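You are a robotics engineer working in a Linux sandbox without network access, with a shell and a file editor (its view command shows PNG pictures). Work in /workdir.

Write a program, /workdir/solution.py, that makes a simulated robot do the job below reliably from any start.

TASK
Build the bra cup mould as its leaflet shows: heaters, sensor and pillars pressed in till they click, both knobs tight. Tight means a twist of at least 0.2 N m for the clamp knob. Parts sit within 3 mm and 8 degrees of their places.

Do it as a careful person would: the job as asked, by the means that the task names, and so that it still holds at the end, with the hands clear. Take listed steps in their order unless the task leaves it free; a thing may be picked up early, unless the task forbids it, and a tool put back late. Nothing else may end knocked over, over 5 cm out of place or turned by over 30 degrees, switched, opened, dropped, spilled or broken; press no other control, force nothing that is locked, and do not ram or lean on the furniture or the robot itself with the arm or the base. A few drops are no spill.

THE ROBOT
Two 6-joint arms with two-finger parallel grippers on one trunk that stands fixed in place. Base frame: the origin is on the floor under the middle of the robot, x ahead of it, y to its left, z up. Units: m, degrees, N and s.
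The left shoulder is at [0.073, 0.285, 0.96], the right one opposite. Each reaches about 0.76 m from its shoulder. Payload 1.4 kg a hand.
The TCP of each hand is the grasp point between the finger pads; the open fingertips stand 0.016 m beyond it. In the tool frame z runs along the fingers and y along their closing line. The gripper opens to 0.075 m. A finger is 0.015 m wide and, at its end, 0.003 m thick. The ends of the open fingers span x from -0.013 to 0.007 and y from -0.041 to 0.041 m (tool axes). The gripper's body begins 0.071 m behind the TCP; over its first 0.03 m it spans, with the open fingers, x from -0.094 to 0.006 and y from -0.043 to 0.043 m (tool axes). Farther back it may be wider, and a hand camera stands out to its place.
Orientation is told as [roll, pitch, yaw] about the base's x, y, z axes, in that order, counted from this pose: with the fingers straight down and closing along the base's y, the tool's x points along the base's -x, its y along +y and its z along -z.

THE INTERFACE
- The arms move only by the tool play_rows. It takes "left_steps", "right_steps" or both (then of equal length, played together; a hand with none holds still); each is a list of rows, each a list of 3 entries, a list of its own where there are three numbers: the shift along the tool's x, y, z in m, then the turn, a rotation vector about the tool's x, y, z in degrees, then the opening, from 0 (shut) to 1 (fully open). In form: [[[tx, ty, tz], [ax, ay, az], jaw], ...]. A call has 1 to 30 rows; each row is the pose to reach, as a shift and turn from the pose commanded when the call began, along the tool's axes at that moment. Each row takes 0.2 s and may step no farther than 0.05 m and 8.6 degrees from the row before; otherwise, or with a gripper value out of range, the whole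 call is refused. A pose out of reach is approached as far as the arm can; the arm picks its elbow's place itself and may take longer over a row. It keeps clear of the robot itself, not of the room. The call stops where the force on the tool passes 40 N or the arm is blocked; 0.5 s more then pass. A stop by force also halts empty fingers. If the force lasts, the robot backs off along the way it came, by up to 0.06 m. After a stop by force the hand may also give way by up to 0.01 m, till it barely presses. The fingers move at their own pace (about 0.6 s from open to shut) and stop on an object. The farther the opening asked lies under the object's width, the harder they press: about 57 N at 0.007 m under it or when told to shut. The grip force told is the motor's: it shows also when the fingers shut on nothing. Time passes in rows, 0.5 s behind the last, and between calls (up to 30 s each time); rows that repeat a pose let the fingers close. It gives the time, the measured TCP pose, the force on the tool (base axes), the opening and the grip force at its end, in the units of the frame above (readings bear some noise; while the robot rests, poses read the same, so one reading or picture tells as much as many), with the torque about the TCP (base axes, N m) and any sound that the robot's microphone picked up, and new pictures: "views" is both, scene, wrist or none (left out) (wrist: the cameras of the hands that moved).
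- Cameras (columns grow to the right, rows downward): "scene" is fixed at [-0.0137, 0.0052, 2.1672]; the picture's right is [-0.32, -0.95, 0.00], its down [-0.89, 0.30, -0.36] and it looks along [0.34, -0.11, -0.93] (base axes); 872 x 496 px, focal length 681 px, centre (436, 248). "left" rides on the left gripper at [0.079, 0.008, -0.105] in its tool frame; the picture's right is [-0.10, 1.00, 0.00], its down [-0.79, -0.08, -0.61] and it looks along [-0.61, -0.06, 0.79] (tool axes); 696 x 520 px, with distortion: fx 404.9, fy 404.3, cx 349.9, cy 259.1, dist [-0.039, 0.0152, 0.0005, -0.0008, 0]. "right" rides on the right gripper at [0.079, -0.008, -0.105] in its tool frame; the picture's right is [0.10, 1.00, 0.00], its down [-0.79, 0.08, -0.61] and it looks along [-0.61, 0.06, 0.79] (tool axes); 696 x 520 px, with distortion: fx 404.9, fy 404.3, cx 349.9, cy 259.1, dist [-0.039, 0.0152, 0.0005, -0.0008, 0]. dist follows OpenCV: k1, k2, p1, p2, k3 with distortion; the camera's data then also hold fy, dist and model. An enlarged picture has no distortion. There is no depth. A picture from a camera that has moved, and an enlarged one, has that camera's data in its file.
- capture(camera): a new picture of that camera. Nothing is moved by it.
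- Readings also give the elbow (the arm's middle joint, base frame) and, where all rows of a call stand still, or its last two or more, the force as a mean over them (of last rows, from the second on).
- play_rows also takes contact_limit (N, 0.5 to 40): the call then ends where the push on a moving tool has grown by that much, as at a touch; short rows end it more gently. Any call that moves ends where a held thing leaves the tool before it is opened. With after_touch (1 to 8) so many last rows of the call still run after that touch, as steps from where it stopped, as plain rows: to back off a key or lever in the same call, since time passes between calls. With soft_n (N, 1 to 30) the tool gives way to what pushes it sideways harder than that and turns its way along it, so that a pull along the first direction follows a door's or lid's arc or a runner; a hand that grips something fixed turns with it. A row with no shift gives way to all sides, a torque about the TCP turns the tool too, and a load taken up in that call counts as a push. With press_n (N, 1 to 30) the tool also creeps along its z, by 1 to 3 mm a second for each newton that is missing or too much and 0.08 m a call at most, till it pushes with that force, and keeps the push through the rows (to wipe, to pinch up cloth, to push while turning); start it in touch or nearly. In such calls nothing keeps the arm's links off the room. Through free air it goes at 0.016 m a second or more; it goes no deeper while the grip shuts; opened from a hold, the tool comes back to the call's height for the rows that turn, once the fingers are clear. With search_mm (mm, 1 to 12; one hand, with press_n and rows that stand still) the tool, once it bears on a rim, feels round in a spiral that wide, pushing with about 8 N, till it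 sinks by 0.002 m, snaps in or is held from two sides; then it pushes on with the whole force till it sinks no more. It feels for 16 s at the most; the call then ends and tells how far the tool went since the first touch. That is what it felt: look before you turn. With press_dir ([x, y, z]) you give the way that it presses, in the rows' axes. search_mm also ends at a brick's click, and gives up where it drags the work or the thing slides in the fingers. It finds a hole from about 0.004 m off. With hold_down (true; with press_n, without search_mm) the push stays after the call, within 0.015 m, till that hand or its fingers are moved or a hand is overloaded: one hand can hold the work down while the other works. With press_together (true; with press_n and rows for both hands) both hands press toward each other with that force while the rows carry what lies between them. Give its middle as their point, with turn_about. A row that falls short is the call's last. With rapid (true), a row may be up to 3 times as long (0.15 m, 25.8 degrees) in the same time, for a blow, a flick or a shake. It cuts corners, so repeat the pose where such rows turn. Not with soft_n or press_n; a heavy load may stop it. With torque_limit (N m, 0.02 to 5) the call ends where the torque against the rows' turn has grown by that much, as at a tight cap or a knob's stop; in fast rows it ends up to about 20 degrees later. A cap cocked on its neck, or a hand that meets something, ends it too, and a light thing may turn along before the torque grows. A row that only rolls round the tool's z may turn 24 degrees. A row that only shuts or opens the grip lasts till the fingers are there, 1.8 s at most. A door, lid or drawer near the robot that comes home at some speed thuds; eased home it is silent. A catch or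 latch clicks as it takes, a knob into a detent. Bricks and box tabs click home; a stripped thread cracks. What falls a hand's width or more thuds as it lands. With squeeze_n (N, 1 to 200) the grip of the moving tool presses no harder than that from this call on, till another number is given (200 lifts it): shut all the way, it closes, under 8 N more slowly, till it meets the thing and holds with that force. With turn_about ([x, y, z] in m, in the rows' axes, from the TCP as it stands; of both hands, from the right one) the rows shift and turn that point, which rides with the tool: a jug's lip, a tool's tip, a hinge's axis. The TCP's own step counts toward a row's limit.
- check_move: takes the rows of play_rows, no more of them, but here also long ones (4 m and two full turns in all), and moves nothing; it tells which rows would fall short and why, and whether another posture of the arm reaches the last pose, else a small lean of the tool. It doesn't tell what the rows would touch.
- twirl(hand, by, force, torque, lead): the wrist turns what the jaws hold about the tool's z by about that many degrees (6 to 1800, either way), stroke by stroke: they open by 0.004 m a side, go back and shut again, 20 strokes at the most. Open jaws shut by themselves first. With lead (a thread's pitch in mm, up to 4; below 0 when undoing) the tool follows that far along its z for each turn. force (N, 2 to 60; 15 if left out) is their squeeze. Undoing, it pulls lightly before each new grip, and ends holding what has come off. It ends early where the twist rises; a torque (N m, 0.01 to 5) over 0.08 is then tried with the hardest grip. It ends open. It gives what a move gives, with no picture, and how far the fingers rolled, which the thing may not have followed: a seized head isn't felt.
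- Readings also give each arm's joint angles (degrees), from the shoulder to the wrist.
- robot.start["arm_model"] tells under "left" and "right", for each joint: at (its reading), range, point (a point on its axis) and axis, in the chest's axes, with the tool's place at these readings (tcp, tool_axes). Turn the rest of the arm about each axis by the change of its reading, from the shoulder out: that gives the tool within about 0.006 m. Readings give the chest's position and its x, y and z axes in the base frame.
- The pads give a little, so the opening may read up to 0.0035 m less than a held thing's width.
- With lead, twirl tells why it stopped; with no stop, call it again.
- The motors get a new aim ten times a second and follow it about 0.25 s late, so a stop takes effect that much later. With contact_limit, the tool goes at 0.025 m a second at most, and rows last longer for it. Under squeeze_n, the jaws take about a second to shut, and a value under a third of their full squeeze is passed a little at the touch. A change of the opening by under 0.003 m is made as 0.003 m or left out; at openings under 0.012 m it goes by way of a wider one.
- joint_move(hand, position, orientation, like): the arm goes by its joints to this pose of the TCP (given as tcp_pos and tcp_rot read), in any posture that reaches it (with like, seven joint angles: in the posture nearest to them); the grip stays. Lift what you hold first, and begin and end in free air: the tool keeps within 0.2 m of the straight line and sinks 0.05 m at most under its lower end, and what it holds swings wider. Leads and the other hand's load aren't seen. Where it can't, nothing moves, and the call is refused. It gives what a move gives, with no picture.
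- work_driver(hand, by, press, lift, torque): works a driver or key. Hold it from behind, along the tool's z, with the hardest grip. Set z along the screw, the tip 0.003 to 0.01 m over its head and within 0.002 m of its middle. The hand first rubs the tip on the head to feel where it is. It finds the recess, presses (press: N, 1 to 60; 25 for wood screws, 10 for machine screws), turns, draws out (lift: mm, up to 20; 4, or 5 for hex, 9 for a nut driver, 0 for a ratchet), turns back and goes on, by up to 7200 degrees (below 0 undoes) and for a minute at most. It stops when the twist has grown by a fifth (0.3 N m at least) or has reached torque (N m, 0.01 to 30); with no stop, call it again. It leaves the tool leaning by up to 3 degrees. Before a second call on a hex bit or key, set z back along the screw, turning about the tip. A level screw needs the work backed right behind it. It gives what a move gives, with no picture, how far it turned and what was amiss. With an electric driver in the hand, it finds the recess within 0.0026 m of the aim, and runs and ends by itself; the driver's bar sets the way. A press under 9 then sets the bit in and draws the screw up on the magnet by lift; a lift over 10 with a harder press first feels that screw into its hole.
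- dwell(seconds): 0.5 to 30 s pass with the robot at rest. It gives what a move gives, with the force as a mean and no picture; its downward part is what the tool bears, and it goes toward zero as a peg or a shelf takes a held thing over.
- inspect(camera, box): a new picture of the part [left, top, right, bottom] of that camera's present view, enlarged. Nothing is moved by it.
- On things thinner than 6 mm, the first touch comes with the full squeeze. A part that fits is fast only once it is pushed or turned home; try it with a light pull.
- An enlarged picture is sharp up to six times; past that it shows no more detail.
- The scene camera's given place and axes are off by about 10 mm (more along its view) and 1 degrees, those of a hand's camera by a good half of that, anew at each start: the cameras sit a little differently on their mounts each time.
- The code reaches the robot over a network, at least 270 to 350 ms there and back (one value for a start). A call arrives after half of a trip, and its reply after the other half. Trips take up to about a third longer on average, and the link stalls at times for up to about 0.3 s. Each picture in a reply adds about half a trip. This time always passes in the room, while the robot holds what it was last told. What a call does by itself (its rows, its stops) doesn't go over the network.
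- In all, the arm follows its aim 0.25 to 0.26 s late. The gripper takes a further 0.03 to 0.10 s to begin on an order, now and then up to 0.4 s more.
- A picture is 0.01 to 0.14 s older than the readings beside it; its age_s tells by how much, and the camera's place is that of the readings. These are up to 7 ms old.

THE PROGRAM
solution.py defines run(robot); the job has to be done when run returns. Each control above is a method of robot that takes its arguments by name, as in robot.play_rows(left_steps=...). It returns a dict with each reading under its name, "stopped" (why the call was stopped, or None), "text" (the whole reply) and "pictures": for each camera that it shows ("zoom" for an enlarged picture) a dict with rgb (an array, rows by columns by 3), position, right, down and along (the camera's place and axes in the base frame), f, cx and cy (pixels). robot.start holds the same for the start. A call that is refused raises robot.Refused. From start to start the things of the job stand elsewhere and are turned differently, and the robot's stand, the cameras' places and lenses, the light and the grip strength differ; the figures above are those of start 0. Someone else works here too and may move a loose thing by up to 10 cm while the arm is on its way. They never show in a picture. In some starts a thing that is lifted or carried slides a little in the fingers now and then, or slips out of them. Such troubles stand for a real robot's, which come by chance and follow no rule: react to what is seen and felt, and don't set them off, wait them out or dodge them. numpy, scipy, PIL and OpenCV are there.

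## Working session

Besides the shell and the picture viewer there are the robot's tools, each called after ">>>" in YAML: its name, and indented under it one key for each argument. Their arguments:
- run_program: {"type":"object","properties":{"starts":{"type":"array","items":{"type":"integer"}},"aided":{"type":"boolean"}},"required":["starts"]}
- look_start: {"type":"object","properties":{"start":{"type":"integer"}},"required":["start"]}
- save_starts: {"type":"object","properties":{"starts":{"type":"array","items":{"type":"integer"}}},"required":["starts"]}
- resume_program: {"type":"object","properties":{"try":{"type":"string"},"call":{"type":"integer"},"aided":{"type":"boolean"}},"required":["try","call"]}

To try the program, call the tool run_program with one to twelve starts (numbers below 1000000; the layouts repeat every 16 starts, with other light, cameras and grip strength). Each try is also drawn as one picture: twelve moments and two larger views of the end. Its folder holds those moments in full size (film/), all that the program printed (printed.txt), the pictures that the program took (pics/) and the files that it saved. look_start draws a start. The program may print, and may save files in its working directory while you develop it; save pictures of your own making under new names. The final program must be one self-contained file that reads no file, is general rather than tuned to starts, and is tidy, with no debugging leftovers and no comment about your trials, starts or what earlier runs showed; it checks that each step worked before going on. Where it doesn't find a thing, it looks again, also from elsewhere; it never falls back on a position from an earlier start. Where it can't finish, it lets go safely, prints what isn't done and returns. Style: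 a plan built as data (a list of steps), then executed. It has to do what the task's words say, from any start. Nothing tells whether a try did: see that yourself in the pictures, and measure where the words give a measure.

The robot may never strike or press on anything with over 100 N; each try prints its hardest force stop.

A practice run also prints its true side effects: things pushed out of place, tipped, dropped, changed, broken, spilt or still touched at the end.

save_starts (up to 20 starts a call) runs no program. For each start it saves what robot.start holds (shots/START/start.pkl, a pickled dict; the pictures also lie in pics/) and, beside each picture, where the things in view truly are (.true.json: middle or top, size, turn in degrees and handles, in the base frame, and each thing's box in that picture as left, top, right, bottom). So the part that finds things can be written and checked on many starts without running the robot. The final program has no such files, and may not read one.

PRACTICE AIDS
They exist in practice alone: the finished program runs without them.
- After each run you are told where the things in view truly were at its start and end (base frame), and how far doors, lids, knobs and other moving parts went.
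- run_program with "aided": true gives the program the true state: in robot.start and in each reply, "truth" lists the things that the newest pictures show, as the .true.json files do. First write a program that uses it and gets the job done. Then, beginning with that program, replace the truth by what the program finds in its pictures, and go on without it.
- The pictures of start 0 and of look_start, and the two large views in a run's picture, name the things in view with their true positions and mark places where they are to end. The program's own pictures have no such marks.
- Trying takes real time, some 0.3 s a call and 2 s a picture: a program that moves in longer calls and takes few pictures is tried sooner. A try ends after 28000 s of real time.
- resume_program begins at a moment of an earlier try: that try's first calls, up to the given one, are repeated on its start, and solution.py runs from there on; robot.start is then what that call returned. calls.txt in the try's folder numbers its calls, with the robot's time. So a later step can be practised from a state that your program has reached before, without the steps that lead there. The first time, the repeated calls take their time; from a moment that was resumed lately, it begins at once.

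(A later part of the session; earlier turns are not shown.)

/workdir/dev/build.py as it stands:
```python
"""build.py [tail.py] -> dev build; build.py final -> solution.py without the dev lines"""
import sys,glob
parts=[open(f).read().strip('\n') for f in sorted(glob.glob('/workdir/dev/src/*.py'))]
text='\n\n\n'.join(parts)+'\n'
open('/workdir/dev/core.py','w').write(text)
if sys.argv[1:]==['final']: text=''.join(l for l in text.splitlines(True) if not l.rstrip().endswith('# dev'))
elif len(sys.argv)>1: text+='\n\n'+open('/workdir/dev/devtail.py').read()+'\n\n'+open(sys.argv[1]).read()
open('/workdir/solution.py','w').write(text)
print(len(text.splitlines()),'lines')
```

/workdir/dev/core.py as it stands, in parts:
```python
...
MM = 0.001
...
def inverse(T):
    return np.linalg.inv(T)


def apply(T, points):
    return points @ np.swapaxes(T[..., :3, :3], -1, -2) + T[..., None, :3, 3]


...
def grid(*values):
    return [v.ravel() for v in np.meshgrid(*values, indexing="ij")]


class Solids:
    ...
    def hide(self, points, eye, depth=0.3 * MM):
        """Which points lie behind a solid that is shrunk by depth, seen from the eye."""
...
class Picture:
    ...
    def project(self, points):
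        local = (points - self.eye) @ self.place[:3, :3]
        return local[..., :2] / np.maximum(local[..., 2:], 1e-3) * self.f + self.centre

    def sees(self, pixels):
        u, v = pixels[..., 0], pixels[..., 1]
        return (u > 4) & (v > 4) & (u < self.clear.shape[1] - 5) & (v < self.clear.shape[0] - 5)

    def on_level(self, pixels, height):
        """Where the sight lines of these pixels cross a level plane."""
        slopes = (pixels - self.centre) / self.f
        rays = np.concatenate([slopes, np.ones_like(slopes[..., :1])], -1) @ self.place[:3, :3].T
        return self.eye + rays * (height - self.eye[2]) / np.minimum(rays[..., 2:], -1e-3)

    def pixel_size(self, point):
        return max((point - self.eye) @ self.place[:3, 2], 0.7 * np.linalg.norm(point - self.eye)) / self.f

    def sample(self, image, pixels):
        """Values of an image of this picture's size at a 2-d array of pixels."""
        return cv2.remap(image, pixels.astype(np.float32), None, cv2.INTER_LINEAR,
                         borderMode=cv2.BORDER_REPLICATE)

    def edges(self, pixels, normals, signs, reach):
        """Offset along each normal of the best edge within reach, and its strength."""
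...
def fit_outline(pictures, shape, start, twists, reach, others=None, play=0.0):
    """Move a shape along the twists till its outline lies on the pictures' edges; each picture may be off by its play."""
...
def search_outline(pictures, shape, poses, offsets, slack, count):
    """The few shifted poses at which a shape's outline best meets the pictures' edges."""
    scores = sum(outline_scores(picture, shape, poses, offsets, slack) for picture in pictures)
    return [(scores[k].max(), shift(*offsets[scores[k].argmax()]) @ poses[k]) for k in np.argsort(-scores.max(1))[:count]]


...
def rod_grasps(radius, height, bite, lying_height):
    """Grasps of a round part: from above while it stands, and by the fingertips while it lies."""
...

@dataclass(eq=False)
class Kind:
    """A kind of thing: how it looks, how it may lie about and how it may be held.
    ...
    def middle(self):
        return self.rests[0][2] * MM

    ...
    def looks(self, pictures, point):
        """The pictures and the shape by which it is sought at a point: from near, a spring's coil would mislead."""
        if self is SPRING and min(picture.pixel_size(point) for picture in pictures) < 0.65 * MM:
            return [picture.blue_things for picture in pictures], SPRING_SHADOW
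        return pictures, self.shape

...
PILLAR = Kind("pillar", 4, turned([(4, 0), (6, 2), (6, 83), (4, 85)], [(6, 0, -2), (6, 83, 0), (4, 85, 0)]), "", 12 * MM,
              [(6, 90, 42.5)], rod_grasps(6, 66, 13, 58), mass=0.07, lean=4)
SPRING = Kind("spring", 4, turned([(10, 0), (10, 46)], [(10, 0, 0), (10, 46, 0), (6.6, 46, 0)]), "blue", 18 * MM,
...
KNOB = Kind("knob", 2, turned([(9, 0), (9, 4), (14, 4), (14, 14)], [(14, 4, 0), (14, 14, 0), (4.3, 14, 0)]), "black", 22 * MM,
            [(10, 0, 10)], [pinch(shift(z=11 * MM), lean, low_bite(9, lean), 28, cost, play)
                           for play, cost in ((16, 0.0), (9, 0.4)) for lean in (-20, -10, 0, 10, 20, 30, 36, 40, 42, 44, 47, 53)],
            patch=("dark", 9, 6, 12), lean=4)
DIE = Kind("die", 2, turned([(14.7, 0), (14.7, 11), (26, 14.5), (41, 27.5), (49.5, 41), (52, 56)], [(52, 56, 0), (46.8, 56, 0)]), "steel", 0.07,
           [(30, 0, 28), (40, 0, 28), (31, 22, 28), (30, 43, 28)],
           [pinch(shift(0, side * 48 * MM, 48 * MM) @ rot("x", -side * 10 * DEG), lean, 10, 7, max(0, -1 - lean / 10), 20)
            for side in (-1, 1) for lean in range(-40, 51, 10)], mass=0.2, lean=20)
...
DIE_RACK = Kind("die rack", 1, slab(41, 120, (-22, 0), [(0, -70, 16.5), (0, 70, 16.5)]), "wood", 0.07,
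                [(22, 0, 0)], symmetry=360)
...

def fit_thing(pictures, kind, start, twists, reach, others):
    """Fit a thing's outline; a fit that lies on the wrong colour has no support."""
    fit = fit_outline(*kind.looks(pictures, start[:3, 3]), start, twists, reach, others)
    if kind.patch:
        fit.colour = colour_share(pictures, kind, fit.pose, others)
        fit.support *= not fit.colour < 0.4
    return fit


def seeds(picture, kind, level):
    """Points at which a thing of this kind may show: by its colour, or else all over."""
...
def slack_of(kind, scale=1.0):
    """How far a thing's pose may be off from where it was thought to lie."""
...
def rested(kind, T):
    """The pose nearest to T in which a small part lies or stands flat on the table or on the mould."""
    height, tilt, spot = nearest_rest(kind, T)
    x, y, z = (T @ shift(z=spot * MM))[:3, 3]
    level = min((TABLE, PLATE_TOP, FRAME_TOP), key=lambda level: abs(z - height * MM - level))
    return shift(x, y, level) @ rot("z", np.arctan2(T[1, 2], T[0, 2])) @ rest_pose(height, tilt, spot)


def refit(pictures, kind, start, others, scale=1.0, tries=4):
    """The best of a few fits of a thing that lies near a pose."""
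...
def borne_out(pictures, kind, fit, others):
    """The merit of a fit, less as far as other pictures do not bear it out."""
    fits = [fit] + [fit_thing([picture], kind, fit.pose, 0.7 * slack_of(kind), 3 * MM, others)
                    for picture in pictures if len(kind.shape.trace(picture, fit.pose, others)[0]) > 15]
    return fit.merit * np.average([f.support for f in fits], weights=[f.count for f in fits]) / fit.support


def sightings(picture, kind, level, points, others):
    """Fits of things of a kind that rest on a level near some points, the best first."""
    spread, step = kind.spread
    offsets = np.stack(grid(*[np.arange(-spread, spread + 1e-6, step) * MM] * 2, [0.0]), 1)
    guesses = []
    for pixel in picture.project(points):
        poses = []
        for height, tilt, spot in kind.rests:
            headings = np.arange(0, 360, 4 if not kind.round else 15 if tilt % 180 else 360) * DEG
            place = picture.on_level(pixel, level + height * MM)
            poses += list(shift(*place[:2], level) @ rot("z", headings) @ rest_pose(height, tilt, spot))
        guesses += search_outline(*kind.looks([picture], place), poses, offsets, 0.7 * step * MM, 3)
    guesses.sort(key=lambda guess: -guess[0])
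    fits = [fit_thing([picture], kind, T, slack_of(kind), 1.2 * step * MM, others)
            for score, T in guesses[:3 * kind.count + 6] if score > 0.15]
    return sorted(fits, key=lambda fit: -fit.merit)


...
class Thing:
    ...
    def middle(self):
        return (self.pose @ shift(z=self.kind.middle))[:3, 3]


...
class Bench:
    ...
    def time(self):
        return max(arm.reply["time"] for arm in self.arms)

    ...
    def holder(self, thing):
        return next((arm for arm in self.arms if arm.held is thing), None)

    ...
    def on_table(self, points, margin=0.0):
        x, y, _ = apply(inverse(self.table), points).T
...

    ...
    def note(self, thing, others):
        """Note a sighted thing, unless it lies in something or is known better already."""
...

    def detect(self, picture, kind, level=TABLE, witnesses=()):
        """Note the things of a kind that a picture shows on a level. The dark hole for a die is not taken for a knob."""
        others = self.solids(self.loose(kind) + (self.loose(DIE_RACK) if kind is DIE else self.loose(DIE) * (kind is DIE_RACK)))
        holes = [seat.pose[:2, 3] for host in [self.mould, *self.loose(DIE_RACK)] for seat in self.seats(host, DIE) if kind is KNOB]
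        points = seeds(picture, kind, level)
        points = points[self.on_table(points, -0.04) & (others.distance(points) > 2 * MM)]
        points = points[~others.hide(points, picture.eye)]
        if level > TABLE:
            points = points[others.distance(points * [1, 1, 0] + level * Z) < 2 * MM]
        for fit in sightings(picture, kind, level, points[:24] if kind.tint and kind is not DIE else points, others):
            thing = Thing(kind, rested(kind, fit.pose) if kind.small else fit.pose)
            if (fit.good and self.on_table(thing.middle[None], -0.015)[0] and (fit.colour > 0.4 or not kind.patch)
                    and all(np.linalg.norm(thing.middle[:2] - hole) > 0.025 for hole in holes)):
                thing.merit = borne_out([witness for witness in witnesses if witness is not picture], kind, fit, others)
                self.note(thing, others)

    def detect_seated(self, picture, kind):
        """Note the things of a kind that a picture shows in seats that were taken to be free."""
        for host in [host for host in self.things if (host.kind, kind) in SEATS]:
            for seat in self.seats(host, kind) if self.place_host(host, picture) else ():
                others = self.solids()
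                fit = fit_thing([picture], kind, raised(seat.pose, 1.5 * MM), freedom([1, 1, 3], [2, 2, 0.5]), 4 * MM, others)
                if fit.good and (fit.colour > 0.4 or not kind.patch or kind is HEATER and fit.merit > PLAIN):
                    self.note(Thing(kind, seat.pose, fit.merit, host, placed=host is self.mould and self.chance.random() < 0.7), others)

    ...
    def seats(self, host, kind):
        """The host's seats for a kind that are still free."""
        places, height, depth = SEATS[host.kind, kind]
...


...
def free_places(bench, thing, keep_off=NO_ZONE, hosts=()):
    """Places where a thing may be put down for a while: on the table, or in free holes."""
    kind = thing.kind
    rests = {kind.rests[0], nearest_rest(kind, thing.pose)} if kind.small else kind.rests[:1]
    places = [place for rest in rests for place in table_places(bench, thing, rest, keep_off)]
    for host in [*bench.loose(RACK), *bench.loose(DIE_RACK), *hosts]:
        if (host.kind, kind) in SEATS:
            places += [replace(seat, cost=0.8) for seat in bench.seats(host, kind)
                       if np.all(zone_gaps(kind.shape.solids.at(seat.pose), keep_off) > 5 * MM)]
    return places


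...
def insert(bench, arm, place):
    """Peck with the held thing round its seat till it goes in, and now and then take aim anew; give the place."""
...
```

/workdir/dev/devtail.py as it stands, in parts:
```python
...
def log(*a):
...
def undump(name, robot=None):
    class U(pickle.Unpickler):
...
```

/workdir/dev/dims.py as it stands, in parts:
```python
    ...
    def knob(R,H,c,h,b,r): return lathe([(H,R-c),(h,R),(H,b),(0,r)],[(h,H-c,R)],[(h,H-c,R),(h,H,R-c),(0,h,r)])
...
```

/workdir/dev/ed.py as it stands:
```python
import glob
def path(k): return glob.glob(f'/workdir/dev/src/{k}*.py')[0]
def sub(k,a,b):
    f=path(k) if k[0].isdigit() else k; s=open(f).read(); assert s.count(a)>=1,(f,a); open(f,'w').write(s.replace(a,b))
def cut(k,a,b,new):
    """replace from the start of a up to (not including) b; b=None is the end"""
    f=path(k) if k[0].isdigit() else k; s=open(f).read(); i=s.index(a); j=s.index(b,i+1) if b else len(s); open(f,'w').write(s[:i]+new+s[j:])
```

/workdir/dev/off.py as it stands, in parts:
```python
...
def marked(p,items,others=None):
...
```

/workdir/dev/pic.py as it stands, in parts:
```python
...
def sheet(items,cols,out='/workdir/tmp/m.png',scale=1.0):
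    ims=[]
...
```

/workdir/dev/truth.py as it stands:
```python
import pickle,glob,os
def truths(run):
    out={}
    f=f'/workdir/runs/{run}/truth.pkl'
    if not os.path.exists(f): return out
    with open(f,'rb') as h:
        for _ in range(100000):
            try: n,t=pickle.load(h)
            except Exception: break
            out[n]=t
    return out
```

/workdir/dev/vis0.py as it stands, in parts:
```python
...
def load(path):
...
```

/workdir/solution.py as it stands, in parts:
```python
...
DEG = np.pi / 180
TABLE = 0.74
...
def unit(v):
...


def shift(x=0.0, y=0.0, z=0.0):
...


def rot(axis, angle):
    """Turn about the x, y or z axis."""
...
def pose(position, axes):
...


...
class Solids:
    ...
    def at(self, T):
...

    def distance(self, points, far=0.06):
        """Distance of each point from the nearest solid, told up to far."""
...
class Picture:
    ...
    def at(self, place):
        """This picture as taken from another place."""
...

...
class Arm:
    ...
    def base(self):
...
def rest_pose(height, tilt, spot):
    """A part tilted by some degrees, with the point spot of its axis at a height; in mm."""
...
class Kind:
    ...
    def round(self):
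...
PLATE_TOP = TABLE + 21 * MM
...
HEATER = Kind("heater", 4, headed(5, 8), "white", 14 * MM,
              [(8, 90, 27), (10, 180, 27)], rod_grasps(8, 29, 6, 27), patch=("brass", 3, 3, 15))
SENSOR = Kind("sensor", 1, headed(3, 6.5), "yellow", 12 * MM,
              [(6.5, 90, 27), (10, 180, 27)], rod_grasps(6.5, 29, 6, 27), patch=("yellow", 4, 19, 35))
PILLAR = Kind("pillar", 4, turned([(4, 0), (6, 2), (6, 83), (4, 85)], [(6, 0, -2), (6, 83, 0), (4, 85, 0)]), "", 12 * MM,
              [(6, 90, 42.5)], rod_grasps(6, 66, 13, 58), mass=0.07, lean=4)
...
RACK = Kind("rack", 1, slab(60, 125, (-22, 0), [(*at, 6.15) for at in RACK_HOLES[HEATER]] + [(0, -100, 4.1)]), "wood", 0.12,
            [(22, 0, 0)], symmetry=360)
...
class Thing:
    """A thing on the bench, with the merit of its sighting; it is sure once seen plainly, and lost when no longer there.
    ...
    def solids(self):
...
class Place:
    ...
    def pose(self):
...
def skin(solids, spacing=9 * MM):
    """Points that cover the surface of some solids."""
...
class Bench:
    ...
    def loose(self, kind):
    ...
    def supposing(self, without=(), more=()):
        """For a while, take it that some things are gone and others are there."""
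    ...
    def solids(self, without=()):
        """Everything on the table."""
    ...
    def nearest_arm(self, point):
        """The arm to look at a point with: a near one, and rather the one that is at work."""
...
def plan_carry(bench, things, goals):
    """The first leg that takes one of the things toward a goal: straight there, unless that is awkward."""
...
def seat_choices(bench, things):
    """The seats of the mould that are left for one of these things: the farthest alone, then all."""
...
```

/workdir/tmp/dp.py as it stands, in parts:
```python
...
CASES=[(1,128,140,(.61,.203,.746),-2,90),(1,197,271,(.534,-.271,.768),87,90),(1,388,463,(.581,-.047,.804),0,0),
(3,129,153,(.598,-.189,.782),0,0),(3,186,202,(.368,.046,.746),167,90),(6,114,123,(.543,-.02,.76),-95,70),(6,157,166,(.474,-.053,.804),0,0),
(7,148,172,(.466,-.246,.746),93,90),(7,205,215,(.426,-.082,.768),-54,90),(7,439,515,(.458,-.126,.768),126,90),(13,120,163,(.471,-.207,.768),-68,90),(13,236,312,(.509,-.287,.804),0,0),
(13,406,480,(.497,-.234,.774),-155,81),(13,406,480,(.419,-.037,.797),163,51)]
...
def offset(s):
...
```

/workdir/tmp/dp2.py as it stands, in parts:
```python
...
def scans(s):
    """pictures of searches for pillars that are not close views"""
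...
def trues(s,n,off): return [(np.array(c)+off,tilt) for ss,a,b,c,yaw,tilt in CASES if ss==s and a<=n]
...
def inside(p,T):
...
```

```bash
cd /workdir; cat dev/devtail.py dev/exp20.py dev/exp21.py dev/off.py
```

```text
# ---- development aids (never in the final program)
import pickle, os, time, sys, traceback
np.set_printoptions(precision=2, suppress=True, linewidth=200)
def watchdog(seconds):
    import threading, signal
    def bark():
        time.sleep(seconds); print('WATCHDOG', flush=True); os.kill(os.getpid(), signal.SIGINT); time.sleep(10); os._exit(3)
    threading.Thread(target=bark, daemon=True).start()
class Tap:
    """counts and logs calls"""
    def __init__(s, robot, n=0):
        s.robot, s.n, s.start, s.Refused = robot, n, robot.start, robot.Refused
        s.truth = robot.start.get('truth'); s.f = open('log.txt', 'a'); s.t0=time.time()
    def __getattr__(s, name):
        def call(**k):
            r = getattr(s.robot, name)(**k); s.n += 1
            if r.get('truth'): s.truth = r['truth']
            if r.get('truth') and r.get('pictures'):
                with open('truth.pkl', 'ab') as f: pickle.dump((s.n, r['truth']), f)
            h = k.get('hand') or ('left' if 'left_steps' in k else 'right')
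            if 'time' in r:
                extra = ' | '.join(l for l in r['text'].split('\n') if not l.startswith(('left_', 'right_', 'chest', 'time', 'stops so far', 'truth')) and 'joints allow a turn' not in l)[:400]
                s.f.write(f"   #{s.n} t{r['time']} {name} {h[0]} n{len(k.get(h+'_steps',[]))} p{r[h+'_tcp_pos']} F{r[h+'_wrist_force']} w{r[h+'_width']} g{r[h+'_grasp_force']} {extra}\n")
            else: s.f.write(f"   #{s.n} {name} {k}\n")
            s.f.flush()
            return r
        return call
def log(*a):
    with open('log.txt', 'a') as f: print(*a, file=f)
def mm(twist): return (np.asarray(twist) / np.repeat([MM, DEG], 3)).round(1)
class _P(pickle.Pickler):
    def persistent_id(s, o):
        if isinstance(o, Tap): return 'robot'
        if isinstance(o, type) and globals().get(o.__name__) is o and o.__module__==__name__: return 'g:' + o.__name__
        if type(o).__name__ == 'Kind': return 'g:' + next(k for k, v in globals().items() if v is o)
def dump(obj, name):
    with open(name, 'wb') as f: _P(f).dump(obj)
def undump(name, robot=None):
    class U(pickle.Unpickler):
        def persistent_load(s, i): return robot if i == 'robot' else globals()[i[2:]]
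    return U(open(name, 'rb')).load()
def checkpoint(bench, tap):
    dump(bench, f'cp{tap.n}.pkl'); log('CHECKPOINT', tap.n)
def keep(picture, name):
    dump((cv2.imencode('.jpg', picture.rgb, [1, 96])[1], picture.f, picture.centre, picture.place, picture.screen, picture.table_tone), name + '.pic')
def unkeep(name):
    j, f, c, place, screen, *tone = undump(name)
    return Picture(cv2.imdecode(j, 1), f, c, place, *tone).cover(screen)
def overlay(picture, items, name, scale=1, crop=None):
    im = cv2.resize(picture.rgb, None, fx=scale, fy=scale, interpolation=cv2.INTER_CUBIC); allp=[]
    for shape, T in items:
        px = shape.trace(picture, T)[1]; allp.append(px)
        for u in px: cv2.circle(im, tuple(int(v) for v in ((u + 0.5) * scale - 0.5) * 8), 4, (0, 255, 0), -1, cv2.LINE_AA, 3)
    if crop:
        c=np.concatenate(allp); c=((c.min(0)+c.max(0))/2*scale).astype(int); a=np.maximum(c-crop,0); im=im[a[1]:a[1]+2*crop,a[0]:a[0]+2*crop]
    cv2.imwrite(name, im[..., ::-1])

cv2.setNumThreads(1)
def rss():
    import resource
    return resource.getrusage(resource.RUSAGE_SELF).ru_maxrss // 1024
def profiled(f):
    def g(robot):
        import cProfile, pstats
        p = cProfile.Profile(time.process_time)
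        try: return p.runcall(f, robot)
        finally: pstats.Stats(p, stream=open('prof.txt', 'w')).sort_stats('cumtime').print_stats(45)
    return g

def upgrade(B):
    for a in B.arms:
        if not hasattr(a, 'rest'):
            a.rest = watching_posture(a, B.mould.middle); a.origin = None
            a.table_tone = np.median(B.table_tones[a.side], 0) if len(B.table_tones[a.side]) else np.zeros(3)
            B.table_tones[a.side] = [np.reshape(B.table_tones[a.side], (-1, 3))]
    if not hasattr(B, 'setbacks'):
        B.setbacks, B.troubled = 0, False
        for t in B.things: t.sure = t.done or t.merit > 1.05
    return B
def light_dump(B, name):
    keep_ = B.last_pictures, B.table_tones, B.spots, B.bare
    B.last_pictures = B.table_tones = B.spots = B.bare = None
    try: dump(B, name)
    finally: B.last_pictures, B.table_tones, B.spots, B.bare = keep_
def note_aim(B, arm, place):
    B.aim = arm, place; light_dump(B, f'aim{arm.robot.n}.pkl'); del B.aim

def note_trouble(B, step, e):
    tap = B.arms[0].robot
    log('TROUBLE', tap.n, step.name, ':', e, '@', '>'.join(f.name for f in traceback.extract_tb(e.__traceback__)[1:])); dump(B, f'end{tap.n}.pkl')
    if not isinstance(e, Trouble):
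        log('CRASH', traceback.format_exc())
        if STOP_ON_CRASH: print('CRASH', traceback.format_exc()[-300:]); raise SystemExit
    B.troubles = getattr(B, 'troubles', 0) + 1
    B.not_home = getattr(B, 'not_home', 0) + ('not home' in str(e))
    if B.troubles > MAX_TROUBLES or B.not_home > 2 and not B.fitted(HEATER): print('TOO MANY'); raise SystemExit
MAX_TROUBLES = 14
STOP_ON_CRASH = True
def go(B, tap, first=0, last=99, tries=15):
    for step in PLAN[first:last]:
        if step.action is fit_part and B.fitted(step.arguments[0]) >= step.arguments[1]: continue
        log('STEP', step.name, tap.n, 'cpu', round(time.process_time()), 'wall', round(time.time() - tap.t0), 'MB', rss_now(), rss())
        try: ok = attempt(B, replace(step, tries=min(step.tries, tries)))
        except Exception:
            log('CRASH', traceback.format_exc()); print('CRASH', traceback.format_exc()[-300:]); dump(B, f'end{tap.n}.pkl'); return False
        checkpoint(B, tap)
        if not ok:
            print('FAILED', step.name); log('FAILED', step.name); return False
    print('END', tap.n, 'cpu', round(time.process_time()), 'MB', rss()); log('END', tap.n, round(time.time() - tap.t0)); return True

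DROPS = []   # kinds whose next carry ends in a drop (practice only)
def inject_drops(seed):
    g = np.random.default_rng(seed); steer = Bench.steer
    def dropping(B, arm, goals, opening):
        if arm.held and DROPS and arm.held.kind is DROPS[0] and arm.held.host is None and arm.loaded and getattr(arm, 'fresh', False):
            path = route(arm, arm.joints, goals[0], B.obstacles(arm), laden_balls(arm, arm.width), B.chance)
            if path is not None:
                DROPS.pop(0); arm.follow(path[:max(2, int(len(path) * g.uniform(0.25, 0.95)))])
                log('DROP', arm.held.kind.name, arm.robot.n, (held_pose(arm)[:3, 3] / MM).round())
                arm.grip(min(arm.width + 0.012, 0.075)); arm.grip(0)
                arm.width = 0.0
                raise Trouble(f'the {arm.held.kind.name} has slipped out (injected)')
        arm.fresh = False
        return steer(B, arm, goals, opening)
    Bench.steer = dropping
    lift_ = globals()['lift']
    def lifting(B, arm):
        lift_(B, arm); arm.fresh = True
    globals()['lift'] = lifting
def limit_searches(calls):
    search, look = Bench.search, Bench.look
    def searching(B, kind, near=None):
        B.search_from = B.arms[0].robot.n; log('SEARCH', kind.name, B.search_from)
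        try: return search(B, kind, near)
        finally: log('SEARCHED', kind.name, B.arms[0].robot.n - B.search_from, 'missing', B.missing(kind)); B.search_from = None
    def looking(B, arm):
        if getattr(B, 'search_from', None) and arm.robot.n - B.search_from > calls: raise GiveUp
        return look(B, arm)
    Bench.search, Bench.look = searching, looking
class GiveUp(BaseException): pass
def run(robot):
    watchdog(8500)
    tap = Tap(robot)
    go(Bench(tap), tap)
def run(robot):
    watchdog(3300)
    tap = Tap(robot); B = Bench(tap)
    if not go(B, tap, 0, 2): return
    inject_drops(int(robot.start['right_tcp_pos'][0] * 1e4)); limit_searches(70)
    for kind, number in ((PILLAR, 1), (PILLAR, 2), (SPRING, 1), (DIE, 1), (PILLAR, 3)):
        if tap.n > 560: break
        DROPS[:] = [kind]; log('STEP', kind.name, number, tap.n)
        try: ok = attempt(B, Step(f'{kind.name} {number}', fit_part, (kind, B.fitted(kind) + 1), tries=5))
        except GiveUp:
            ok = False; print('gave up search', kind.name); dump(B, f'end{tap.n}.pkl')
            B.things = [t for t in B.things if t.sure and not t.lost]
        checkpoint(B, tap); print(kind.name, number, ok, tap.n)
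        if not ok and not B.fitted(PILLAR) and kind is PILLAR and number == 2: break
    fold_arms(B)
import sys,glob; sys.path[:0]=['/workdir','/workdir/dev']
import solution; from pic import *
solution.log=lambda *a:None
def load(run,n=None):
    fs=sorted(glob.glob(f'/workdir/runs/{run}/cp*.pkl'),key=lambda f:int(f.split('/cp')[-1][:-4]))
    return upgrade(undump(f'/workdir/runs/{run}/'+(f'cp{n}.pkl' if isinstance(n,int) else n) if n else fs[-1]))
def sides(run): return {int(l.split()[0][1:]):l.split("'")[3] for l in open(f'/workdir/runs/{run}/log.txt') if ' capture ' in l}
def P(run,n): return unkeep(f'/workdir/runs/{run}/p{n}.pic')
def marked(p,items,others=None):
    im=p.rgb.copy()
    for shape,T in items:
        pts,px,n,sg=shape.trace(p,T,others)
        if len(px)<2: continue
        gap,st=p.edges(px,n,sg,2.0)
        for v,g,s in zip(px,gap,st): cv2.circle(im,tuple(int(x) for x in v*8),9,(0,255,0) if abs(g)<1 and s>0.6*EDGE else (255,0,255),-1,cv2.LINE_AA,3)
    return im
```

```bash
cd /workdir; cat > tmp/flip.py <<'EOF'
import sys; sys.path[:0]=['/workdir/dev','/workdir/tmp']
from dp import *
import solution as S
S.log=lambda *a:None
g=np.random.default_rng(0)
for s in (1,3,6,7,13):
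    cps=sorted(int(f.split('/cp')[-1][:-4]) for f in glob.glob(f'/workdir/runs/050_start{s}/cp*.pkl'))
    B=load(f'050_start{s}',cps[1]); rack=B.loose(RACK)[0]
    B.things=[t for t in B.things if t.kind not in (HEATER,SENSOR)]
    p=B.loose(PILLAR)[0]; B.things.remove(p)
    goals=seat_choices(B,[p])[-1]
    for k in range(5):
        for _ in range(100):
            c=p.middle+np.r_[g.uniform(-.1,.1,2),0]; h=g.uniform(0,180)
            onr=rack.solids.distance(np.array([[c[0],c[1],PLATE_TOP-.003]]))[0]<0
            T=shift(c[0],c[1],PLATE_TOP+.001 if onr else TABLE)@rot('z',h*DEG)@rest_pose(6,90,42.5)
            if B.solids().distance(skin(PILLAR.shape.solids.at(T))).min()>-.001: break
        out=[]
        for flip in (0,1):
            t=Thing(PILLAR,T@shift(z=.0425)@rot('y',flip*np.pi)@shift(z=-.0425),sure=True)
            with B.supposing(more=[t]):
                leg=plan_carry(B,[t],goals)
            a=B.nearest_arm(c); out.append((round(float(unit((c-a.base[:3,3])*[1,1,0])@t.pose[:3,2]),2), leg and (round(float(leg.cost),1),len(leg.stands)//2,leg.grasp.firm)))
        print(s,c.round(2)[:2],'rack' if onr else 'table',out,flush=True)
EOF
timeout 500 python3 tmp/flip.py
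```

```text
1 [ 0.68 -0.28] table [(-0.63, None), (0.63, None)]
1 [ 0.57 -0.2 ] rack [(0.99, (14.6, 2, True)), (-0.99, (5.4, 1, True))]
1 [ 0.58 -0.17] rack [(0.72, (14.3, 2, True)), (-0.72, (5.4, 1, True))]
1 [ 0.63 -0.22] rack [(0.47, None), (-0.47, None)]
1 [ 0.69 -0.24] table [(-0.28, None), (0.28, None)]
3 [ 0.53 -0.36] rack [(0.02, None), (-0.02, None)]
3 [ 0.58 -0.33] rack [(-0.57, (5.8, 1, True)), (0.57, None)]
3 [ 0.55 -0.27] rack [(-1.0, (6.1, 1, True)), (1.0, (12.7, 2, True))]
3 [ 0.65 -0.3 ] table [(-0.73, (13.5, 2, False)), (0.73, (17.7, 2, False))]
3 [ 0.56 -0.29] rack [(-0.77, (5.4, 1, True)), (0.77, (14.1, 2, True))]
6 [ 0.58 -0.32] table [(-0.69, (12.6, 2, False)), (0.69, (12.1, 2, True))]
6 [ 0.55 -0.16] table [(0.85, (12.5, 2, True)), (-0.85, (13.4, 2, False))]
6 [ 0.4 -0.2] table [(0.97, None), (-0.97, (5.8, 1, True))]
6 [ 0.57 -0.3 ] table [(0.93, (14.6, 2, False)), (-0.93, (13.6, 2, False))]
6 [ 0.56 -0.23] table [(0.72, (15.3, 2, False)), (-0.72, (14.2, 2, False))]
7 [ 0.62 -0.36] table [(-0.95, None), (0.95, None)]
7 [ 0.44 -0.31] rack [(0.19, (6.1, 1, True)), (-0.19, (5.1, 1, True))]
7 [ 0.49 -0.34] rack [(-0.94, (5.1, 1, True)), (0.94, (14.4, 2, True))]
7 [ 0.55 -0.35] rack [(-0.18, None), (0.18, (16.3, 2, False))]
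7 [ 0.54 -0.37] rack [(-1.0, (5.3, 1, True)), (1.0, None)]
13 [ 0.52 -0.26] rack [(-0.98, (4.7, 1, True)), (0.98, (12.5, 2, True))]
13 [ 0.42 -0.28] rack [(-0.65, (4.8, 1, True)), (0.65, (13.8, 2, True))]
13 [ 0.44 -0.3 ] rack [(0.98, (13.7, 2, True)), (-0.98, (6.2, 1, True))]
13 [ 0.55 -0.36] table [(0.2, None), (-0.2, None)]
13 [ 0.58 -0.29] table [(-0.95, (11.8, 2, True)), (0.95, (16.7, 2, False))]
```

```bash
cd /workdir; cp -r dev/src dev/src_050; cat > tmp/e1.py <<'EOF'
import sys; sys.path.insert(0,'dev')
from ed import *
sub('40','''              [(6, 90, 42.5)], rod_grasps(6, 66, 13, 58), mass=0.07, lean=4)''','''              [(6, 90, 42.5), (42.5, 0, 42.5)], rod_grasps(6, 66, 13, 58), mass=0.07, lean=4)''')
sub('70','''if kind.small else kind.rests[:1]''','''if kind.small and kind is not PILLAR else kind.rests[:1]''')
sub('45','''def fit_thing(pictures, kind, start, twists, reach, others):''','''def gleams(picture, T):
    """Whether a lying pillar at a pose would look as the picture does there: colourless, with a bright stripe along it."""
    along, across = np.meshgrid(np.linspace(8, 77, 14) * MM, np.linspace(-4.5, 4.5, 9) * MM, indexing="ij")
    points = T[:3, 3] + along[..., None] * T[:3, 2] + across[..., None] * unit(np.cross(T[:3, 2], picture.eye - T[:3, 3]))
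    tones = picture.sample(picture.tone, picture.project(points)) - picture.table_tone
    return np.percentile(np.ptp(tones, axis=2), 60) < 0.17 and np.median(np.ptp(tones.mean(2), axis=1)) > 0.28


def like_pillar(picture, fit):
    """Whether a fit may be a pillar, and not just some straight edges."""
    stands = abs(fit.pose[2, 2]) > 0.5
    return fit.count > 45 and (fit.support > 0.55 if stands else fit.support > 0.45 and gleams(picture, fit.pose))


def fit_thing(pictures, kind, start, twists, reach, others):''')
cut('45','def sightings(','@dataclass(eq=False)\nclass Thing','''def headings_of(kind, tilt, place):
    """The headings to try for a thing that rests with a tilt. The top of a lying pillar is its end toward an arm."""
    if kind is PILLAR and tilt:
        return np.arctan2(np.copysign(0.3, place[1]) - place[1], -place[0]) + np.arange(-87, 90, 6) * DEG
    return np.arange(0, 360, 4 if not kind.round else 15 if tilt % 180 else 360) * DEG


def sightings(picture, kind, level, points, others):
    """Fits of things of a kind that rest on a level near some points, the best first."""
    spread, step = kind.spread
    offsets = np.stack(grid(*[np.arange(-spread, spread + 1e-6, step) * MM] * 2, [0.0]), 1)
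    fits = []
    for rests in [[rest] for rest in kind.rests] if kind is PILLAR else [kind.rests]:
        guesses = []
        for pixel in picture.project(points):
            poses = []
            for height, tilt, spot in rests:
                place = picture.on_level(pixel, level + height * MM)
                poses += list(shift(*place[:2], level) @ rot("z", headings_of(kind, tilt, place)) @ rest_pose(height, tilt, spot))
            guesses += search_outline(*kind.looks([picture], place), poses, offsets, 0.7 * step * MM, 3)
        guesses = [T for score, T in sorted(guesses, key=lambda guess: -guess[0])
                   if score > 0.15 and (kind is not PILLAR or not tilt or gleams(picture, T))]
        fits += [fit_thing([picture], kind, T, slack_of(kind), 1.2 * step * MM, others) for T in guesses[:3 * kind.count + 6]]
    return sorted(fits, key=lambda fit: -fit.merit)


''')
cut('60','    def detect(self','    def detect_seated','''    def detect(self, picture, kind, level=TABLE, witnesses=()):
        """Note the things of a kind that a picture shows on a level. The dark hole for a die is not taken for a knob."""
        others = self.solids(self.loose(kind) + (self.loose(DIE_RACK) if kind is DIE else self.loose(DIE) * (kind is DIE_RACK)))
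        holes = [seat.pose[:2, 3] for host in [self.mould, *self.loose(DIE_RACK)] for seat in self.seats(host, DIE) if kind is KNOB]
        points = seeds(picture, kind, level)
        points = points[self.on_table(points, -0.04)]
        if kind.tint:
            points = points[(others.distance(points) > 2 * MM) & ~others.hide(points, picture.eye)]
        if level > TABLE:
            points = points[others.distance(points * [1, 1, 0] + level * Z) < (2 if kind.tint else 40) * MM]
        for fit in sightings(picture, kind, level, points[:24] if kind.tint and kind is not DIE else points, others):
            thing = Thing(kind, rested(kind, fit.pose) if kind.small else fit.pose)
            if kind is PILLAR:
                likely = like_pillar(picture, fit) and (level == TABLE or others.distance(thing.middle[None] * [1, 1, 0] + level * Z)[0] < 5 * MM)
            else:
                likely = fit.good and (fit.colour > 0.4 or not kind.patch)
            if (likely and self.on_table(thing.middle[None], -0.015)[0]
                    and all(np.linalg.norm(thing.middle[:2] - hole) > 0.025 for hole in holes)):
                thing.merit = borne_out([witness for witness in witnesses if witness is not picture], kind, fit, others)
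                self.note(thing, others)

''')
EOF
python3 tmp/e1.py; python3 dev/build.py dev/exp20.py
cat > tmp/dp3.py <<'EOF'
import sys; sys.path[:0]=['/workdir/dev','/workdir/tmp']
from dp2 import *
for s in map(int,sys.argv[1:]):
    off=offset(s); run=f'050_start{s}'
    for n,end in scans(s):
        B=undump(f'runs/{run}/end{end}.pkl'); B.things=[t for t in B.things if not B.holder(t)]; p=P(run,n); t0=time.process_time()
        for level in (TABLE,PLATE_TOP): B.detect(p,PILLAR,level)
        new=sorted([t for t in B.loose(PILLAR) if not t.sure],key=lambda t:-t.merit)
        vis=[int(p.sees(p.project(c)) and p.clear[tuple(p.project(c).astype(int)[::-1])] and np.linalg.norm(c-p.eye)<.55) for c,_ in trues(s,n,off)]
        if new or any(vis): print(s,n,vis,round(time.process_time()-t0),[(round(float(t.merit),2),'S' if t.pose[2,2]>.5 else 'L',int(1000*min(np.linalg.norm(t.middle-c) for c,_ in trues(s,n,off)))) for t in new],flush=True)
EOF
(timeout 570 python3 tmp/dp3.py 1 3 6 > tmp/o1.txt 2>&1 &  timeout 570 python3 tmp/dp3.py 7 13 > tmp/o2.txt 2>&1; wait); cat tmp/o1.txt tmp/o2.txt
```

```text
2874 lines
1 133 [1] 6 [(1.72, 'L', 2), (0.55, 'L', 209)]
1 202 [0, 1] 6 [(0.93, 'S', 154), (0.74, 'L', 4)]
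1 210 [0, 1] 6 [(1.23, 'L', 2)]
1 216 [0, 0] 4 [(0.98, 'L', 412)]
1 224 [0, 1] 5 []
1 232 [1, 0] 5 [(0.61, 'L', 61)]
1 234 [1, 0] 7 []
1 250 [0, 0] 5 [(0.64, 'L', 164)]
1 257 [1, 0] 5 [(0.8, 'L', 58)]
1 270 [0, 0] 2 [(1.36, 'L', 411)]
1 393 [0, 0, 1] 6 [(1.66, 'S', 1), (1.04, 'S', 125)]
1 397 [0, 1, 1] 6 [(1.18, 'S', 1), (1.17, 'L', 2)]
1 403 [0, 0, 0] 4 [(0.96, 'L', 410)]
1 412 [0, 1, 1] 5 [(0.8, 'L', 3)]
1 418 [1, 0, 0] 4 [(0.73, 'L', 54)]
1 432 [1, 0, 0] 5 [(0.71, 'L', 58)]
1 437 [0, 1, 0] 5 []
1 445 [0, 1, 0] 4 [(0.73, 'L', 1)]
3 134 [1] 5 [(1.37, 'S', 2)]
3 138 [1] 5 []
3 146 [0] 4 [(0.98, 'L', 387)]
3 151 [0] 2 [(1.35, 'L', 620)]
3 191 [0, 1] 6 []
3 197 [0, 1] 5 [(0.92, 'L', 7)]
3 332 [0, 0] 4 [(0.67, 'L', 126)]
3 340 [0, 1] 4 []
3 346 [0, 1] 4 [(0.58, 'L', 176)]
3 375 [0, 0] 4 [(1.09, 'S', 227), (0.94, 'L', 6)]
6 119 [1] 6 [(0.85, 'L', 70)]
6 162 [1, 1] 5 [(1.7, 'S', 0)]
6 284 [1, 0] 4 []
6 327 [1, 1] 6 [(0.61, 'L', 52)]
6 331 [0, 0] 1 [(1.29, 'L', 680)]
6 336 [1, 0] 3 []
7 153 [1] 7 [(0.95, 'L', 2)]
7 155 [1] 7 [(1.43, 'L', 5)]
7 159 [1] 5 [(0.56, 'L', 33)]
7 210 [0, 1] 5 [(0.92, 'L', 2)]
7 445 [0, 1, 1] 6 [(0.84, 'L', 3)]
7 454 [0, 1, 1] 5 []
7 477 [1, 1, 0] 6 [(1.1, 'L', 1), (0.84, 'L', 24)]
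7 498 [1, 1, 1] 7 [(0.97, 'S', 136)]
7 502 [0, 0, 0] 2 [(0.68, 'L', 541)]
7 504 [0, 0, 0] 3 [(0.73, 'L', 358)]
7 513 [1, 1, 1] 5 [(0.69, 'L', 14)]
13 125 [1] 6 [(1.46, 'L', 355), (0.87, 'L', 1)]
13 135 [0] 3 [(1.22, 'L', 576)]
13 152 [1] 5 [(1.19, 'L', 14)]
13 159 [1] 5 [(1.65, 'L', 1)]
13 241 [1, 1] 6 [(0.62, 'L', 3)]
13 251 [0, 1] 4 [(1.17, 'S', 5)]
13 257 [0, 1] 6 []
13 263 [1, 1] 5 [(1.06, 'S', 1), (0.89, 'L', 2)]
13 280 [0, 0] 6 [(0.98, 'L', 222)]
13 302 [0, 0] 2 [(0.67, 'L', 516)]
13 411 [0, 0, 0, 1] 6 []
13 417 [1, 0, 0, 1] 7 [(1.22, 'L', 20)]
13 429 [0, 0, 0, 1] 4 []
13 431 [1, 1, 1, 0] 4 [(1.1, 'S', 260), (0.97, 'L', 7)]
13 440 [1, 1, 1, 0] 5 [(1.74, 'L', 20), (0.83, 'L', 35)]
13 446 [0, 0, 0, 0] 2 [(1.04, 'L', 518)]
13 457 [0, 0, 0, 1] 3 []
13 462 [0, 1, 0, 0] 5 []
13 467 [0, 0, 0, 0] 3 [(0.61, 'L', 416), (0.57, 'L', 452)]
13 479 [1, 1, 1, 1] 4 [(1.4, 'L', 5)]
```

```bash
cd /workdir; cat > tmp/dp4.py <<'EOF'
import sys; sys.path[:0]=['/workdir/dev','/workdir/tmp']
from dp2 import *
def closes(s):
    out=[]; end=None; L=[l for l in open(f'/workdir/runs/050_start{s}/log.txt')]
    for i,l in enumerate(L):
        if l.startswith('TROUBLE') and 'injected' in l: end=int(l.split()[1])
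        if end and ' capture ' in l and i+1<len(L) and L[i+1].startswith('recheck pillar'): out.append((int(l.split()[0][1:]),end))
    return out
ims=[]
for s in map(int,sys.argv[1:]):
    off=offset(s); run=f'050_start{s}'
    for n,end in closes(s):
        B=undump(f'runs/{run}/end{end}.pkl'); B.things=[t for t in B.things if not B.holder(t)]; p=P(run,n); others=B.solids()
        best=[]
        for level in (TABLE,PLATE_TOP):
            pts=np.array([p.on_level(p.centre*[1,k],level+.006) for k in (.5,.8)])
            pts=np.r_[pts,[c for c,_ in trues(s,n,off) if np.linalg.norm(c-pts[0])<.12]] if any(np.linalg.norm(c-pts[0])<.12 for c,_ in trues(s,n,off)) else pts
            for f in sightings(p,PILLAR,level,pts,others)[:5]:
                f=refit([p],PILLAR,f.pose,others,tries=1); m=(f.pose@shift(z=.0425))[:3,3]
                if like_pillar(p,f) and np.mean(others.distance(skin(PILLAR.shape.solids.at(f.pose)))<-.003)<.02 and (level==TABLE or others.distance(m[None]*[1,1,0]+level*Z)[0]<.005):
                    best.append((round(float(f.support),2),f.count,'S' if f.pose[2,2]>.5 else 'L',int(level>TABLE),int(1000*min(np.linalg.norm(m-c) for c,_ in trues(s,n,off)))))
        vis=[int(p.sees(p.project(c)) and p.clear[tuple(p.project(c).astype(int)[::-1])] and np.linalg.norm(c-p.eye)<.3) for c,_ in trues(s,n,off)]
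        if best or any(vis): print(s,n,vis,sorted(set(best),reverse=True)[:4],flush=True)
    print(s,len(closes(s)))
EOF
(timeout 570 python3 tmp/dp4.py 1 3 6 > tmp/o1.txt 2>&1 &  timeout 570 python3 tmp/dp4.py 7 13 > tmp/o2.txt 2>&1; wait); cat tmp/o1.txt tmp/o2.txt
```

```text
1 138 [1] []
1 220 [0, 1] []
1 222 [0, 0] [(0.51, 110, 'L', 0, 414), (0.49, 110, 'L', 0, 414), (0.46, 110, 'L', 0, 414)]
1 228 [0, 1] []
1 236 [1, 0] []
1 244 [0, 0] [(0.58, 49, 'L', 1, 1)]
1 395 [0, 0, 1] [(0.78, 75, 'S', 1, 2)]
1 399 [0, 0, 1] []
1 401 [0, 1, 0] []
1 407 [0, 0, 0] [(0.49, 116, 'L', 0, 413), (0.48, 116, 'L', 0, 413), (0.48, 115, 'L', 0, 412), (0.47, 115, 'L', 0, 412)]
1 414 [0, 0, 1] []
1 416 [0, 1, 0] []
1 424 [1, 0, 0] []
1 434 [1, 0, 0] []
1 439 [0, 1, 0] [(0.46, 97, 'L', 1, 1), (0.45, 104, 'L', 1, 3)]
1 441 [0, 1, 0] [(0.54, 93, 'L', 1, 2)]
1 443 [0, 1, 0] [(0.48, 121, 'L', 1, 3), (0.48, 119, 'L', 1, 3)]
1 447 [0, 1, 0] [(0.53, 111, 'L', 1, 3)]
1 449 [0, 1, 0] [(0.56, 108, 'L', 1, 2)]
1 451 [0, 1, 0] [(0.53, 120, 'L', 1, 3), (0.52, 120, 'L', 1, 2), (0.51, 120, 'L', 1, 2)]
1 38
3 142 [1] [(0.72, 128, 'S', 0, 2)]
3 153 [0] [(0.64, 88, 'L', 0, 624), (0.62, 88, 'L', 0, 623)]
3 193 [1, 0] [(0.66, 128, 'S', 0, 1)]
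3 349 [1, 0] [(0.64, 118, 'S', 0, 3)]
3 377 [0, 1] [(0.47, 117, 'L', 0, 6)]
3 381 [0, 1] [(0.65, 125, 'L', 0, 7), (0.64, 125, 'L', 0, 7), (0.63, 125, 'L', 0, 7), (0.61, 125, 'L', 0, 7)]
3 383 [0, 1] [(0.71, 76, 'L', 0, 8), (0.69, 76, 'L', 0, 8), (0.53, 78, 'L', 0, 4), (0.51, 79, 'L', 0, 5)]
3 24
6 304 [1, 0] []
6 333 [0, 0] [(0.66, 72, 'L', 0, 680), (0.64, 72, 'L', 0, 680)]
6 24
7 165 [1] [(0.73, 64, 'L', 1, 23)]
7 451 [0, 1, 1] [(0.53, 115, 'L', 1, 3), (0.51, 115, 'L', 1, 3), (0.51, 115, 'L', 1, 2)]
7 479 [1, 0, 1] [(0.6, 105, 'L', 0, 3), (0.57, 105, 'L', 0, 2), (0.55, 105, 'L', 0, 3), (0.47, 105, 'L', 0, 2)]
7 506 [0, 0, 0] [(0.58, 54, 'L', 0, 351), (0.47, 55, 'L', 0, 346)]
7 25
13 141 [0] [(0.57, 103, 'L', 0, 580), (0.56, 103, 'L', 0, 580), (0.55, 103, 'L', 0, 580)]
13 253 [1, 0] [(0.64, 117, 'L', 1, 1), (0.61, 116, 'L', 1, 1), (0.57, 116, 'L', 1, 1), (0.56, 116, 'L', 1, 1)]
13 259 [1, 0] [(0.8, 108, 'L', 1, 2), (0.78, 108, 'L', 1, 2), (0.55, 108, 'L', 1, 1), (0.53, 108, 'L', 1, 2)]
13 265 [1, 1] [(0.76, 113, 'S', 1, 1), (0.47, 118, 'L', 1, 1)]
13 269 [0, 1] [(0.67, 133, 'S', 1, 1)]
13 419 [1, 1, 1, 0] [(0.48, 118, 'L', 1, 3)]
13 423 [0, 1, 0, 0] []
13 433 [1, 1, 1, 0] [(0.68, 126, 'L', 1, 4)]
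13 442 [0, 1, 0, 0] [(0.57, 51, 'S', 1, 15)]
13 444 [0, 1, 0, 0] []
13 450 [0, 0, 0, 0] [(0.58, 72, 'L', 0, 518), (0.56, 72, 'L', 0, 518)]
13 464 [0, 1, 0, 0] [(0.46, 120, 'L', 1, 67)]
13 477 [0, 0, 0, 0] [(0.55, 63, 'L', 0, 302), (0.55, 62, 'L', 0, 301)]
13 44
```

```bash
cd /workdir; cat > tmp/dp5.py <<'EOF'
import sys; sys.path[:0]=['/workdir/dev','/workdir/tmp']
from dp2 import *
ims=[]
for s,n,k in ((1,138,0),(1,220,1),(1,228,1),(1,236,0),(1,399,2),(1,424,0),(1,443,1),(3,377,1),(7,451,1),(7,479,0),(13,259,0),(13,419,2)):
    off=offset(s); run=f'050_start{s}'; p=P(run,n); cs=[c for c in CASES if c[0]==s and c[1]<=n]
    _,_,_,c,yaw,tilt=cs[k]; c=np.array(c)+off
    best=None
    for h in np.arange(0,180,4):
        T=shift(*c)@rot('z',h*DEG)@rot('y',tilt*DEG)@shift(z=-.0425)
        f=fit_outline([p],PILLAR.shape,T,slack_of(PILLAR),.005)
        if best is None or f.merit>best.merit: best=f
    u=p.project(c); h=.065/p.pixel_size(c); M=np.array([[1,0,h-u[0]],[0,1,h-u[1]]])*150/h
    print(s,n,round(best.support,2),best.count,gleams(p,best.pose),np.round(inside(p,best.pose),2),round(np.linalg.norm(c-p.eye),2))
    ims.append((f'{s}:{n}',cv2.warpAffine(marked(p,[(PILLAR.shape,best.pose)]),M,(300,300),flags=cv2.INTER_CUBIC)))
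sheet(ims,4)
EOF
python3 tmp/dp5.py
```

```text
1 138 0.76 109 False [0.1  0.23 0.11] 0.22
1 220 0.39 119 True [0.14 0.8  0.41] 0.18
1 228 1.0 21 False [ 0.07  0.04 -0.9 ] 0.23
1 236 0.23 63 False [0.02 0.04 0.17] 0.29
1 399 0.75 75 False [ 0.18  0.27 -0.6 ] 0.2
1 424 0.1 102 False [0.01 0.02 0.02] 0.24
1 443 0.35 119 True [0.14 0.55 0.14] 0.21
3 377 0.4 118 True [0.11 0.6  0.01] 0.19
7 451 0.26 106 False [ 0.17  0.05 -0.41] 0.24
7 479 0.53 105 True [0.13 0.89 0.07] 0.24
13 259 0.52 109 True [0.14 1.03 0.44] 0.21
13 419 0.69 119 True [0.13 0.98 0.51] 0.2
```

View /workdir/tmp/m.png

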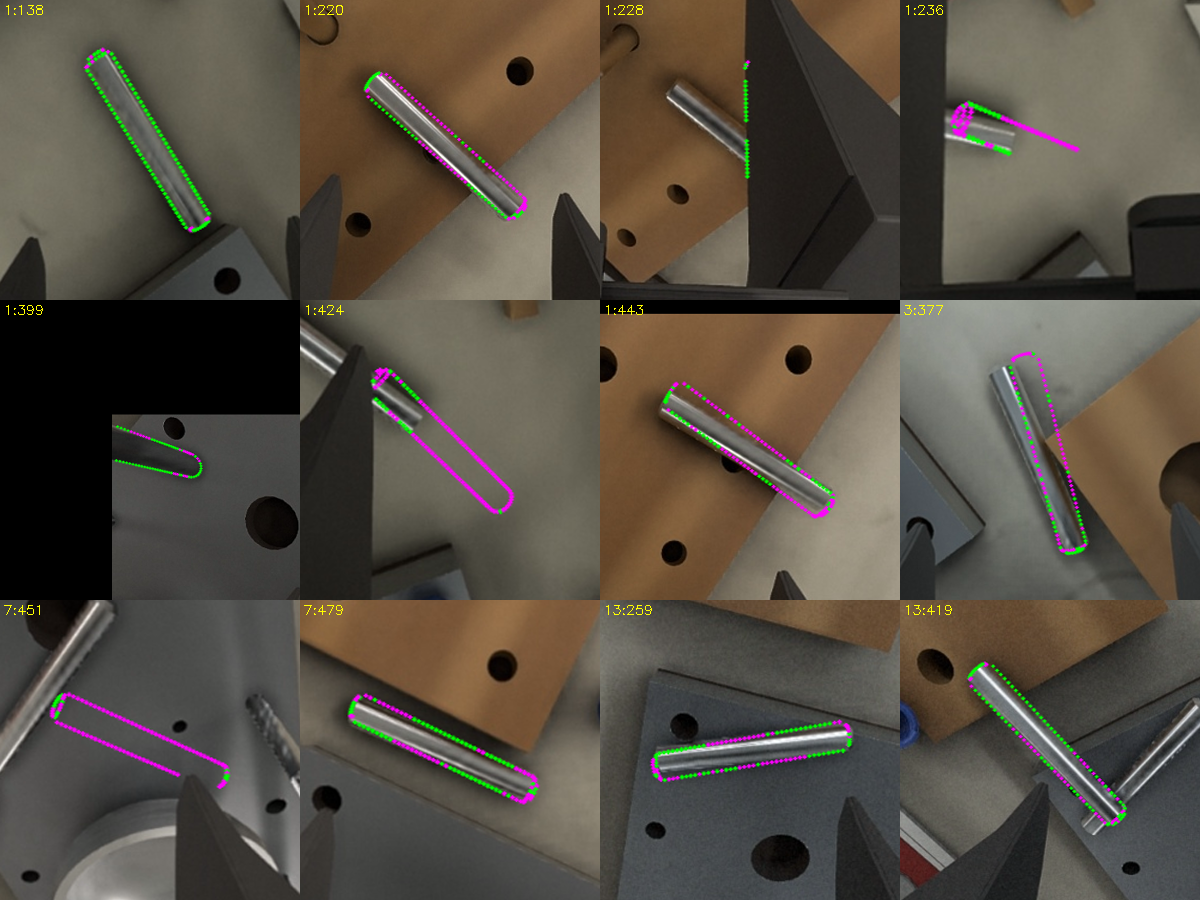

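```bash
cd /workdir; cat > tmp/dp6.py <<'EOF'
import sys; sys.path[:0]=['/workdir/dev','/workdir/tmp']
from dp2 import *
ims=[]
for s,n in ((1,222),(3,153),(6,333),(7,506),(13,141),(13,450),(13,477),(13,464)):
    run=f'050_start{s}'; p=P(run,n); end=max(int(f.split('/end')[-1][:-4]) for f in glob.glob(f'runs/{run}/end*.pkl') if int(f.split('/end')[-1][:-4])<n)
    B=undump(f'runs/{run}/end{end}.pkl'); B.things=[t for t in B.things if not B.holder(t)]; others=B.solids()
    pts=np.array([p.on_level(p.centre*[1,k],TABLE+.006) for k in (.5,.8)])
    fs=[f for f in sightings(p,PILLAR,TABLE if n!=464 else PLATE_TOP,pts,others) if like_pillar(p,f)]
    if not fs: continue
    best=fs[0]; c=(best.pose@shift(z=.0425))[:3,3]
    u=p.project(c); h=.085/p.pixel_size(c); M=np.array([[1,0,h-u[0]],[0,1,h-u[1]]])*125/h
    print(s,n,round(best.support,2),best.count,np.round(inside(p,best.pose),2),apply(inverse(B.table),c[None]).round(3),round(B.front,3),[gleams(p,best.pose@shift(z=z)) for z in (-.06,.06)])
    ims.append((f'{s}:{n}',cv2.warpAffine(marked(p,[(PILLAR.shape,best.pose)]),M,(250,250),flags=cv2.INTER_CUBIC)))
sheet(ims,4)
EOF
python3 tmp/dp6.py
```

```text
1 222 0.49 111 [0.09 0.74 0.45] [[-0.13 -0.68 -0.01]] -0.228 [np.False_, np.False_]
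3 153 0.64 88 [0.07 0.66 0.44] [[-0.13 -0.68 -0.01]] -0.236 [np.False_, np.False_]
6 333 0.71 72 [0.09 0.64 0.46] [[-0.13 -0.68 -0.01]] -0.24 [np.False_, np.False_]
7 506 0.49 53 [ 0.15  0.51 -0.48] [[ 0.35 -0.28 -0.01]] -0.244 [np.False_, np.False_]
13 141 0.57 103 [0.09 0.72 0.4 ] [[-0.13 -0.68 -0.01]] -0.224 [np.False_, np.False_]
13 450 0.58 72 [0.08 0.6  0.43] [[-0.13 -0.68 -0.01]] -0.224 [np.False_, np.False_]
13 477 0.56 62 [ 0.17  0.34 -0.44] [[ 0.36 -0.23 -0.01]] -0.224 [np.False_, np.False_]
13 464 0.45 120 [ 0.03  0.23 -0.3 ] [[ 0.11 -0.24  0.01]] -0.224 [np.False_, np.False_]
```

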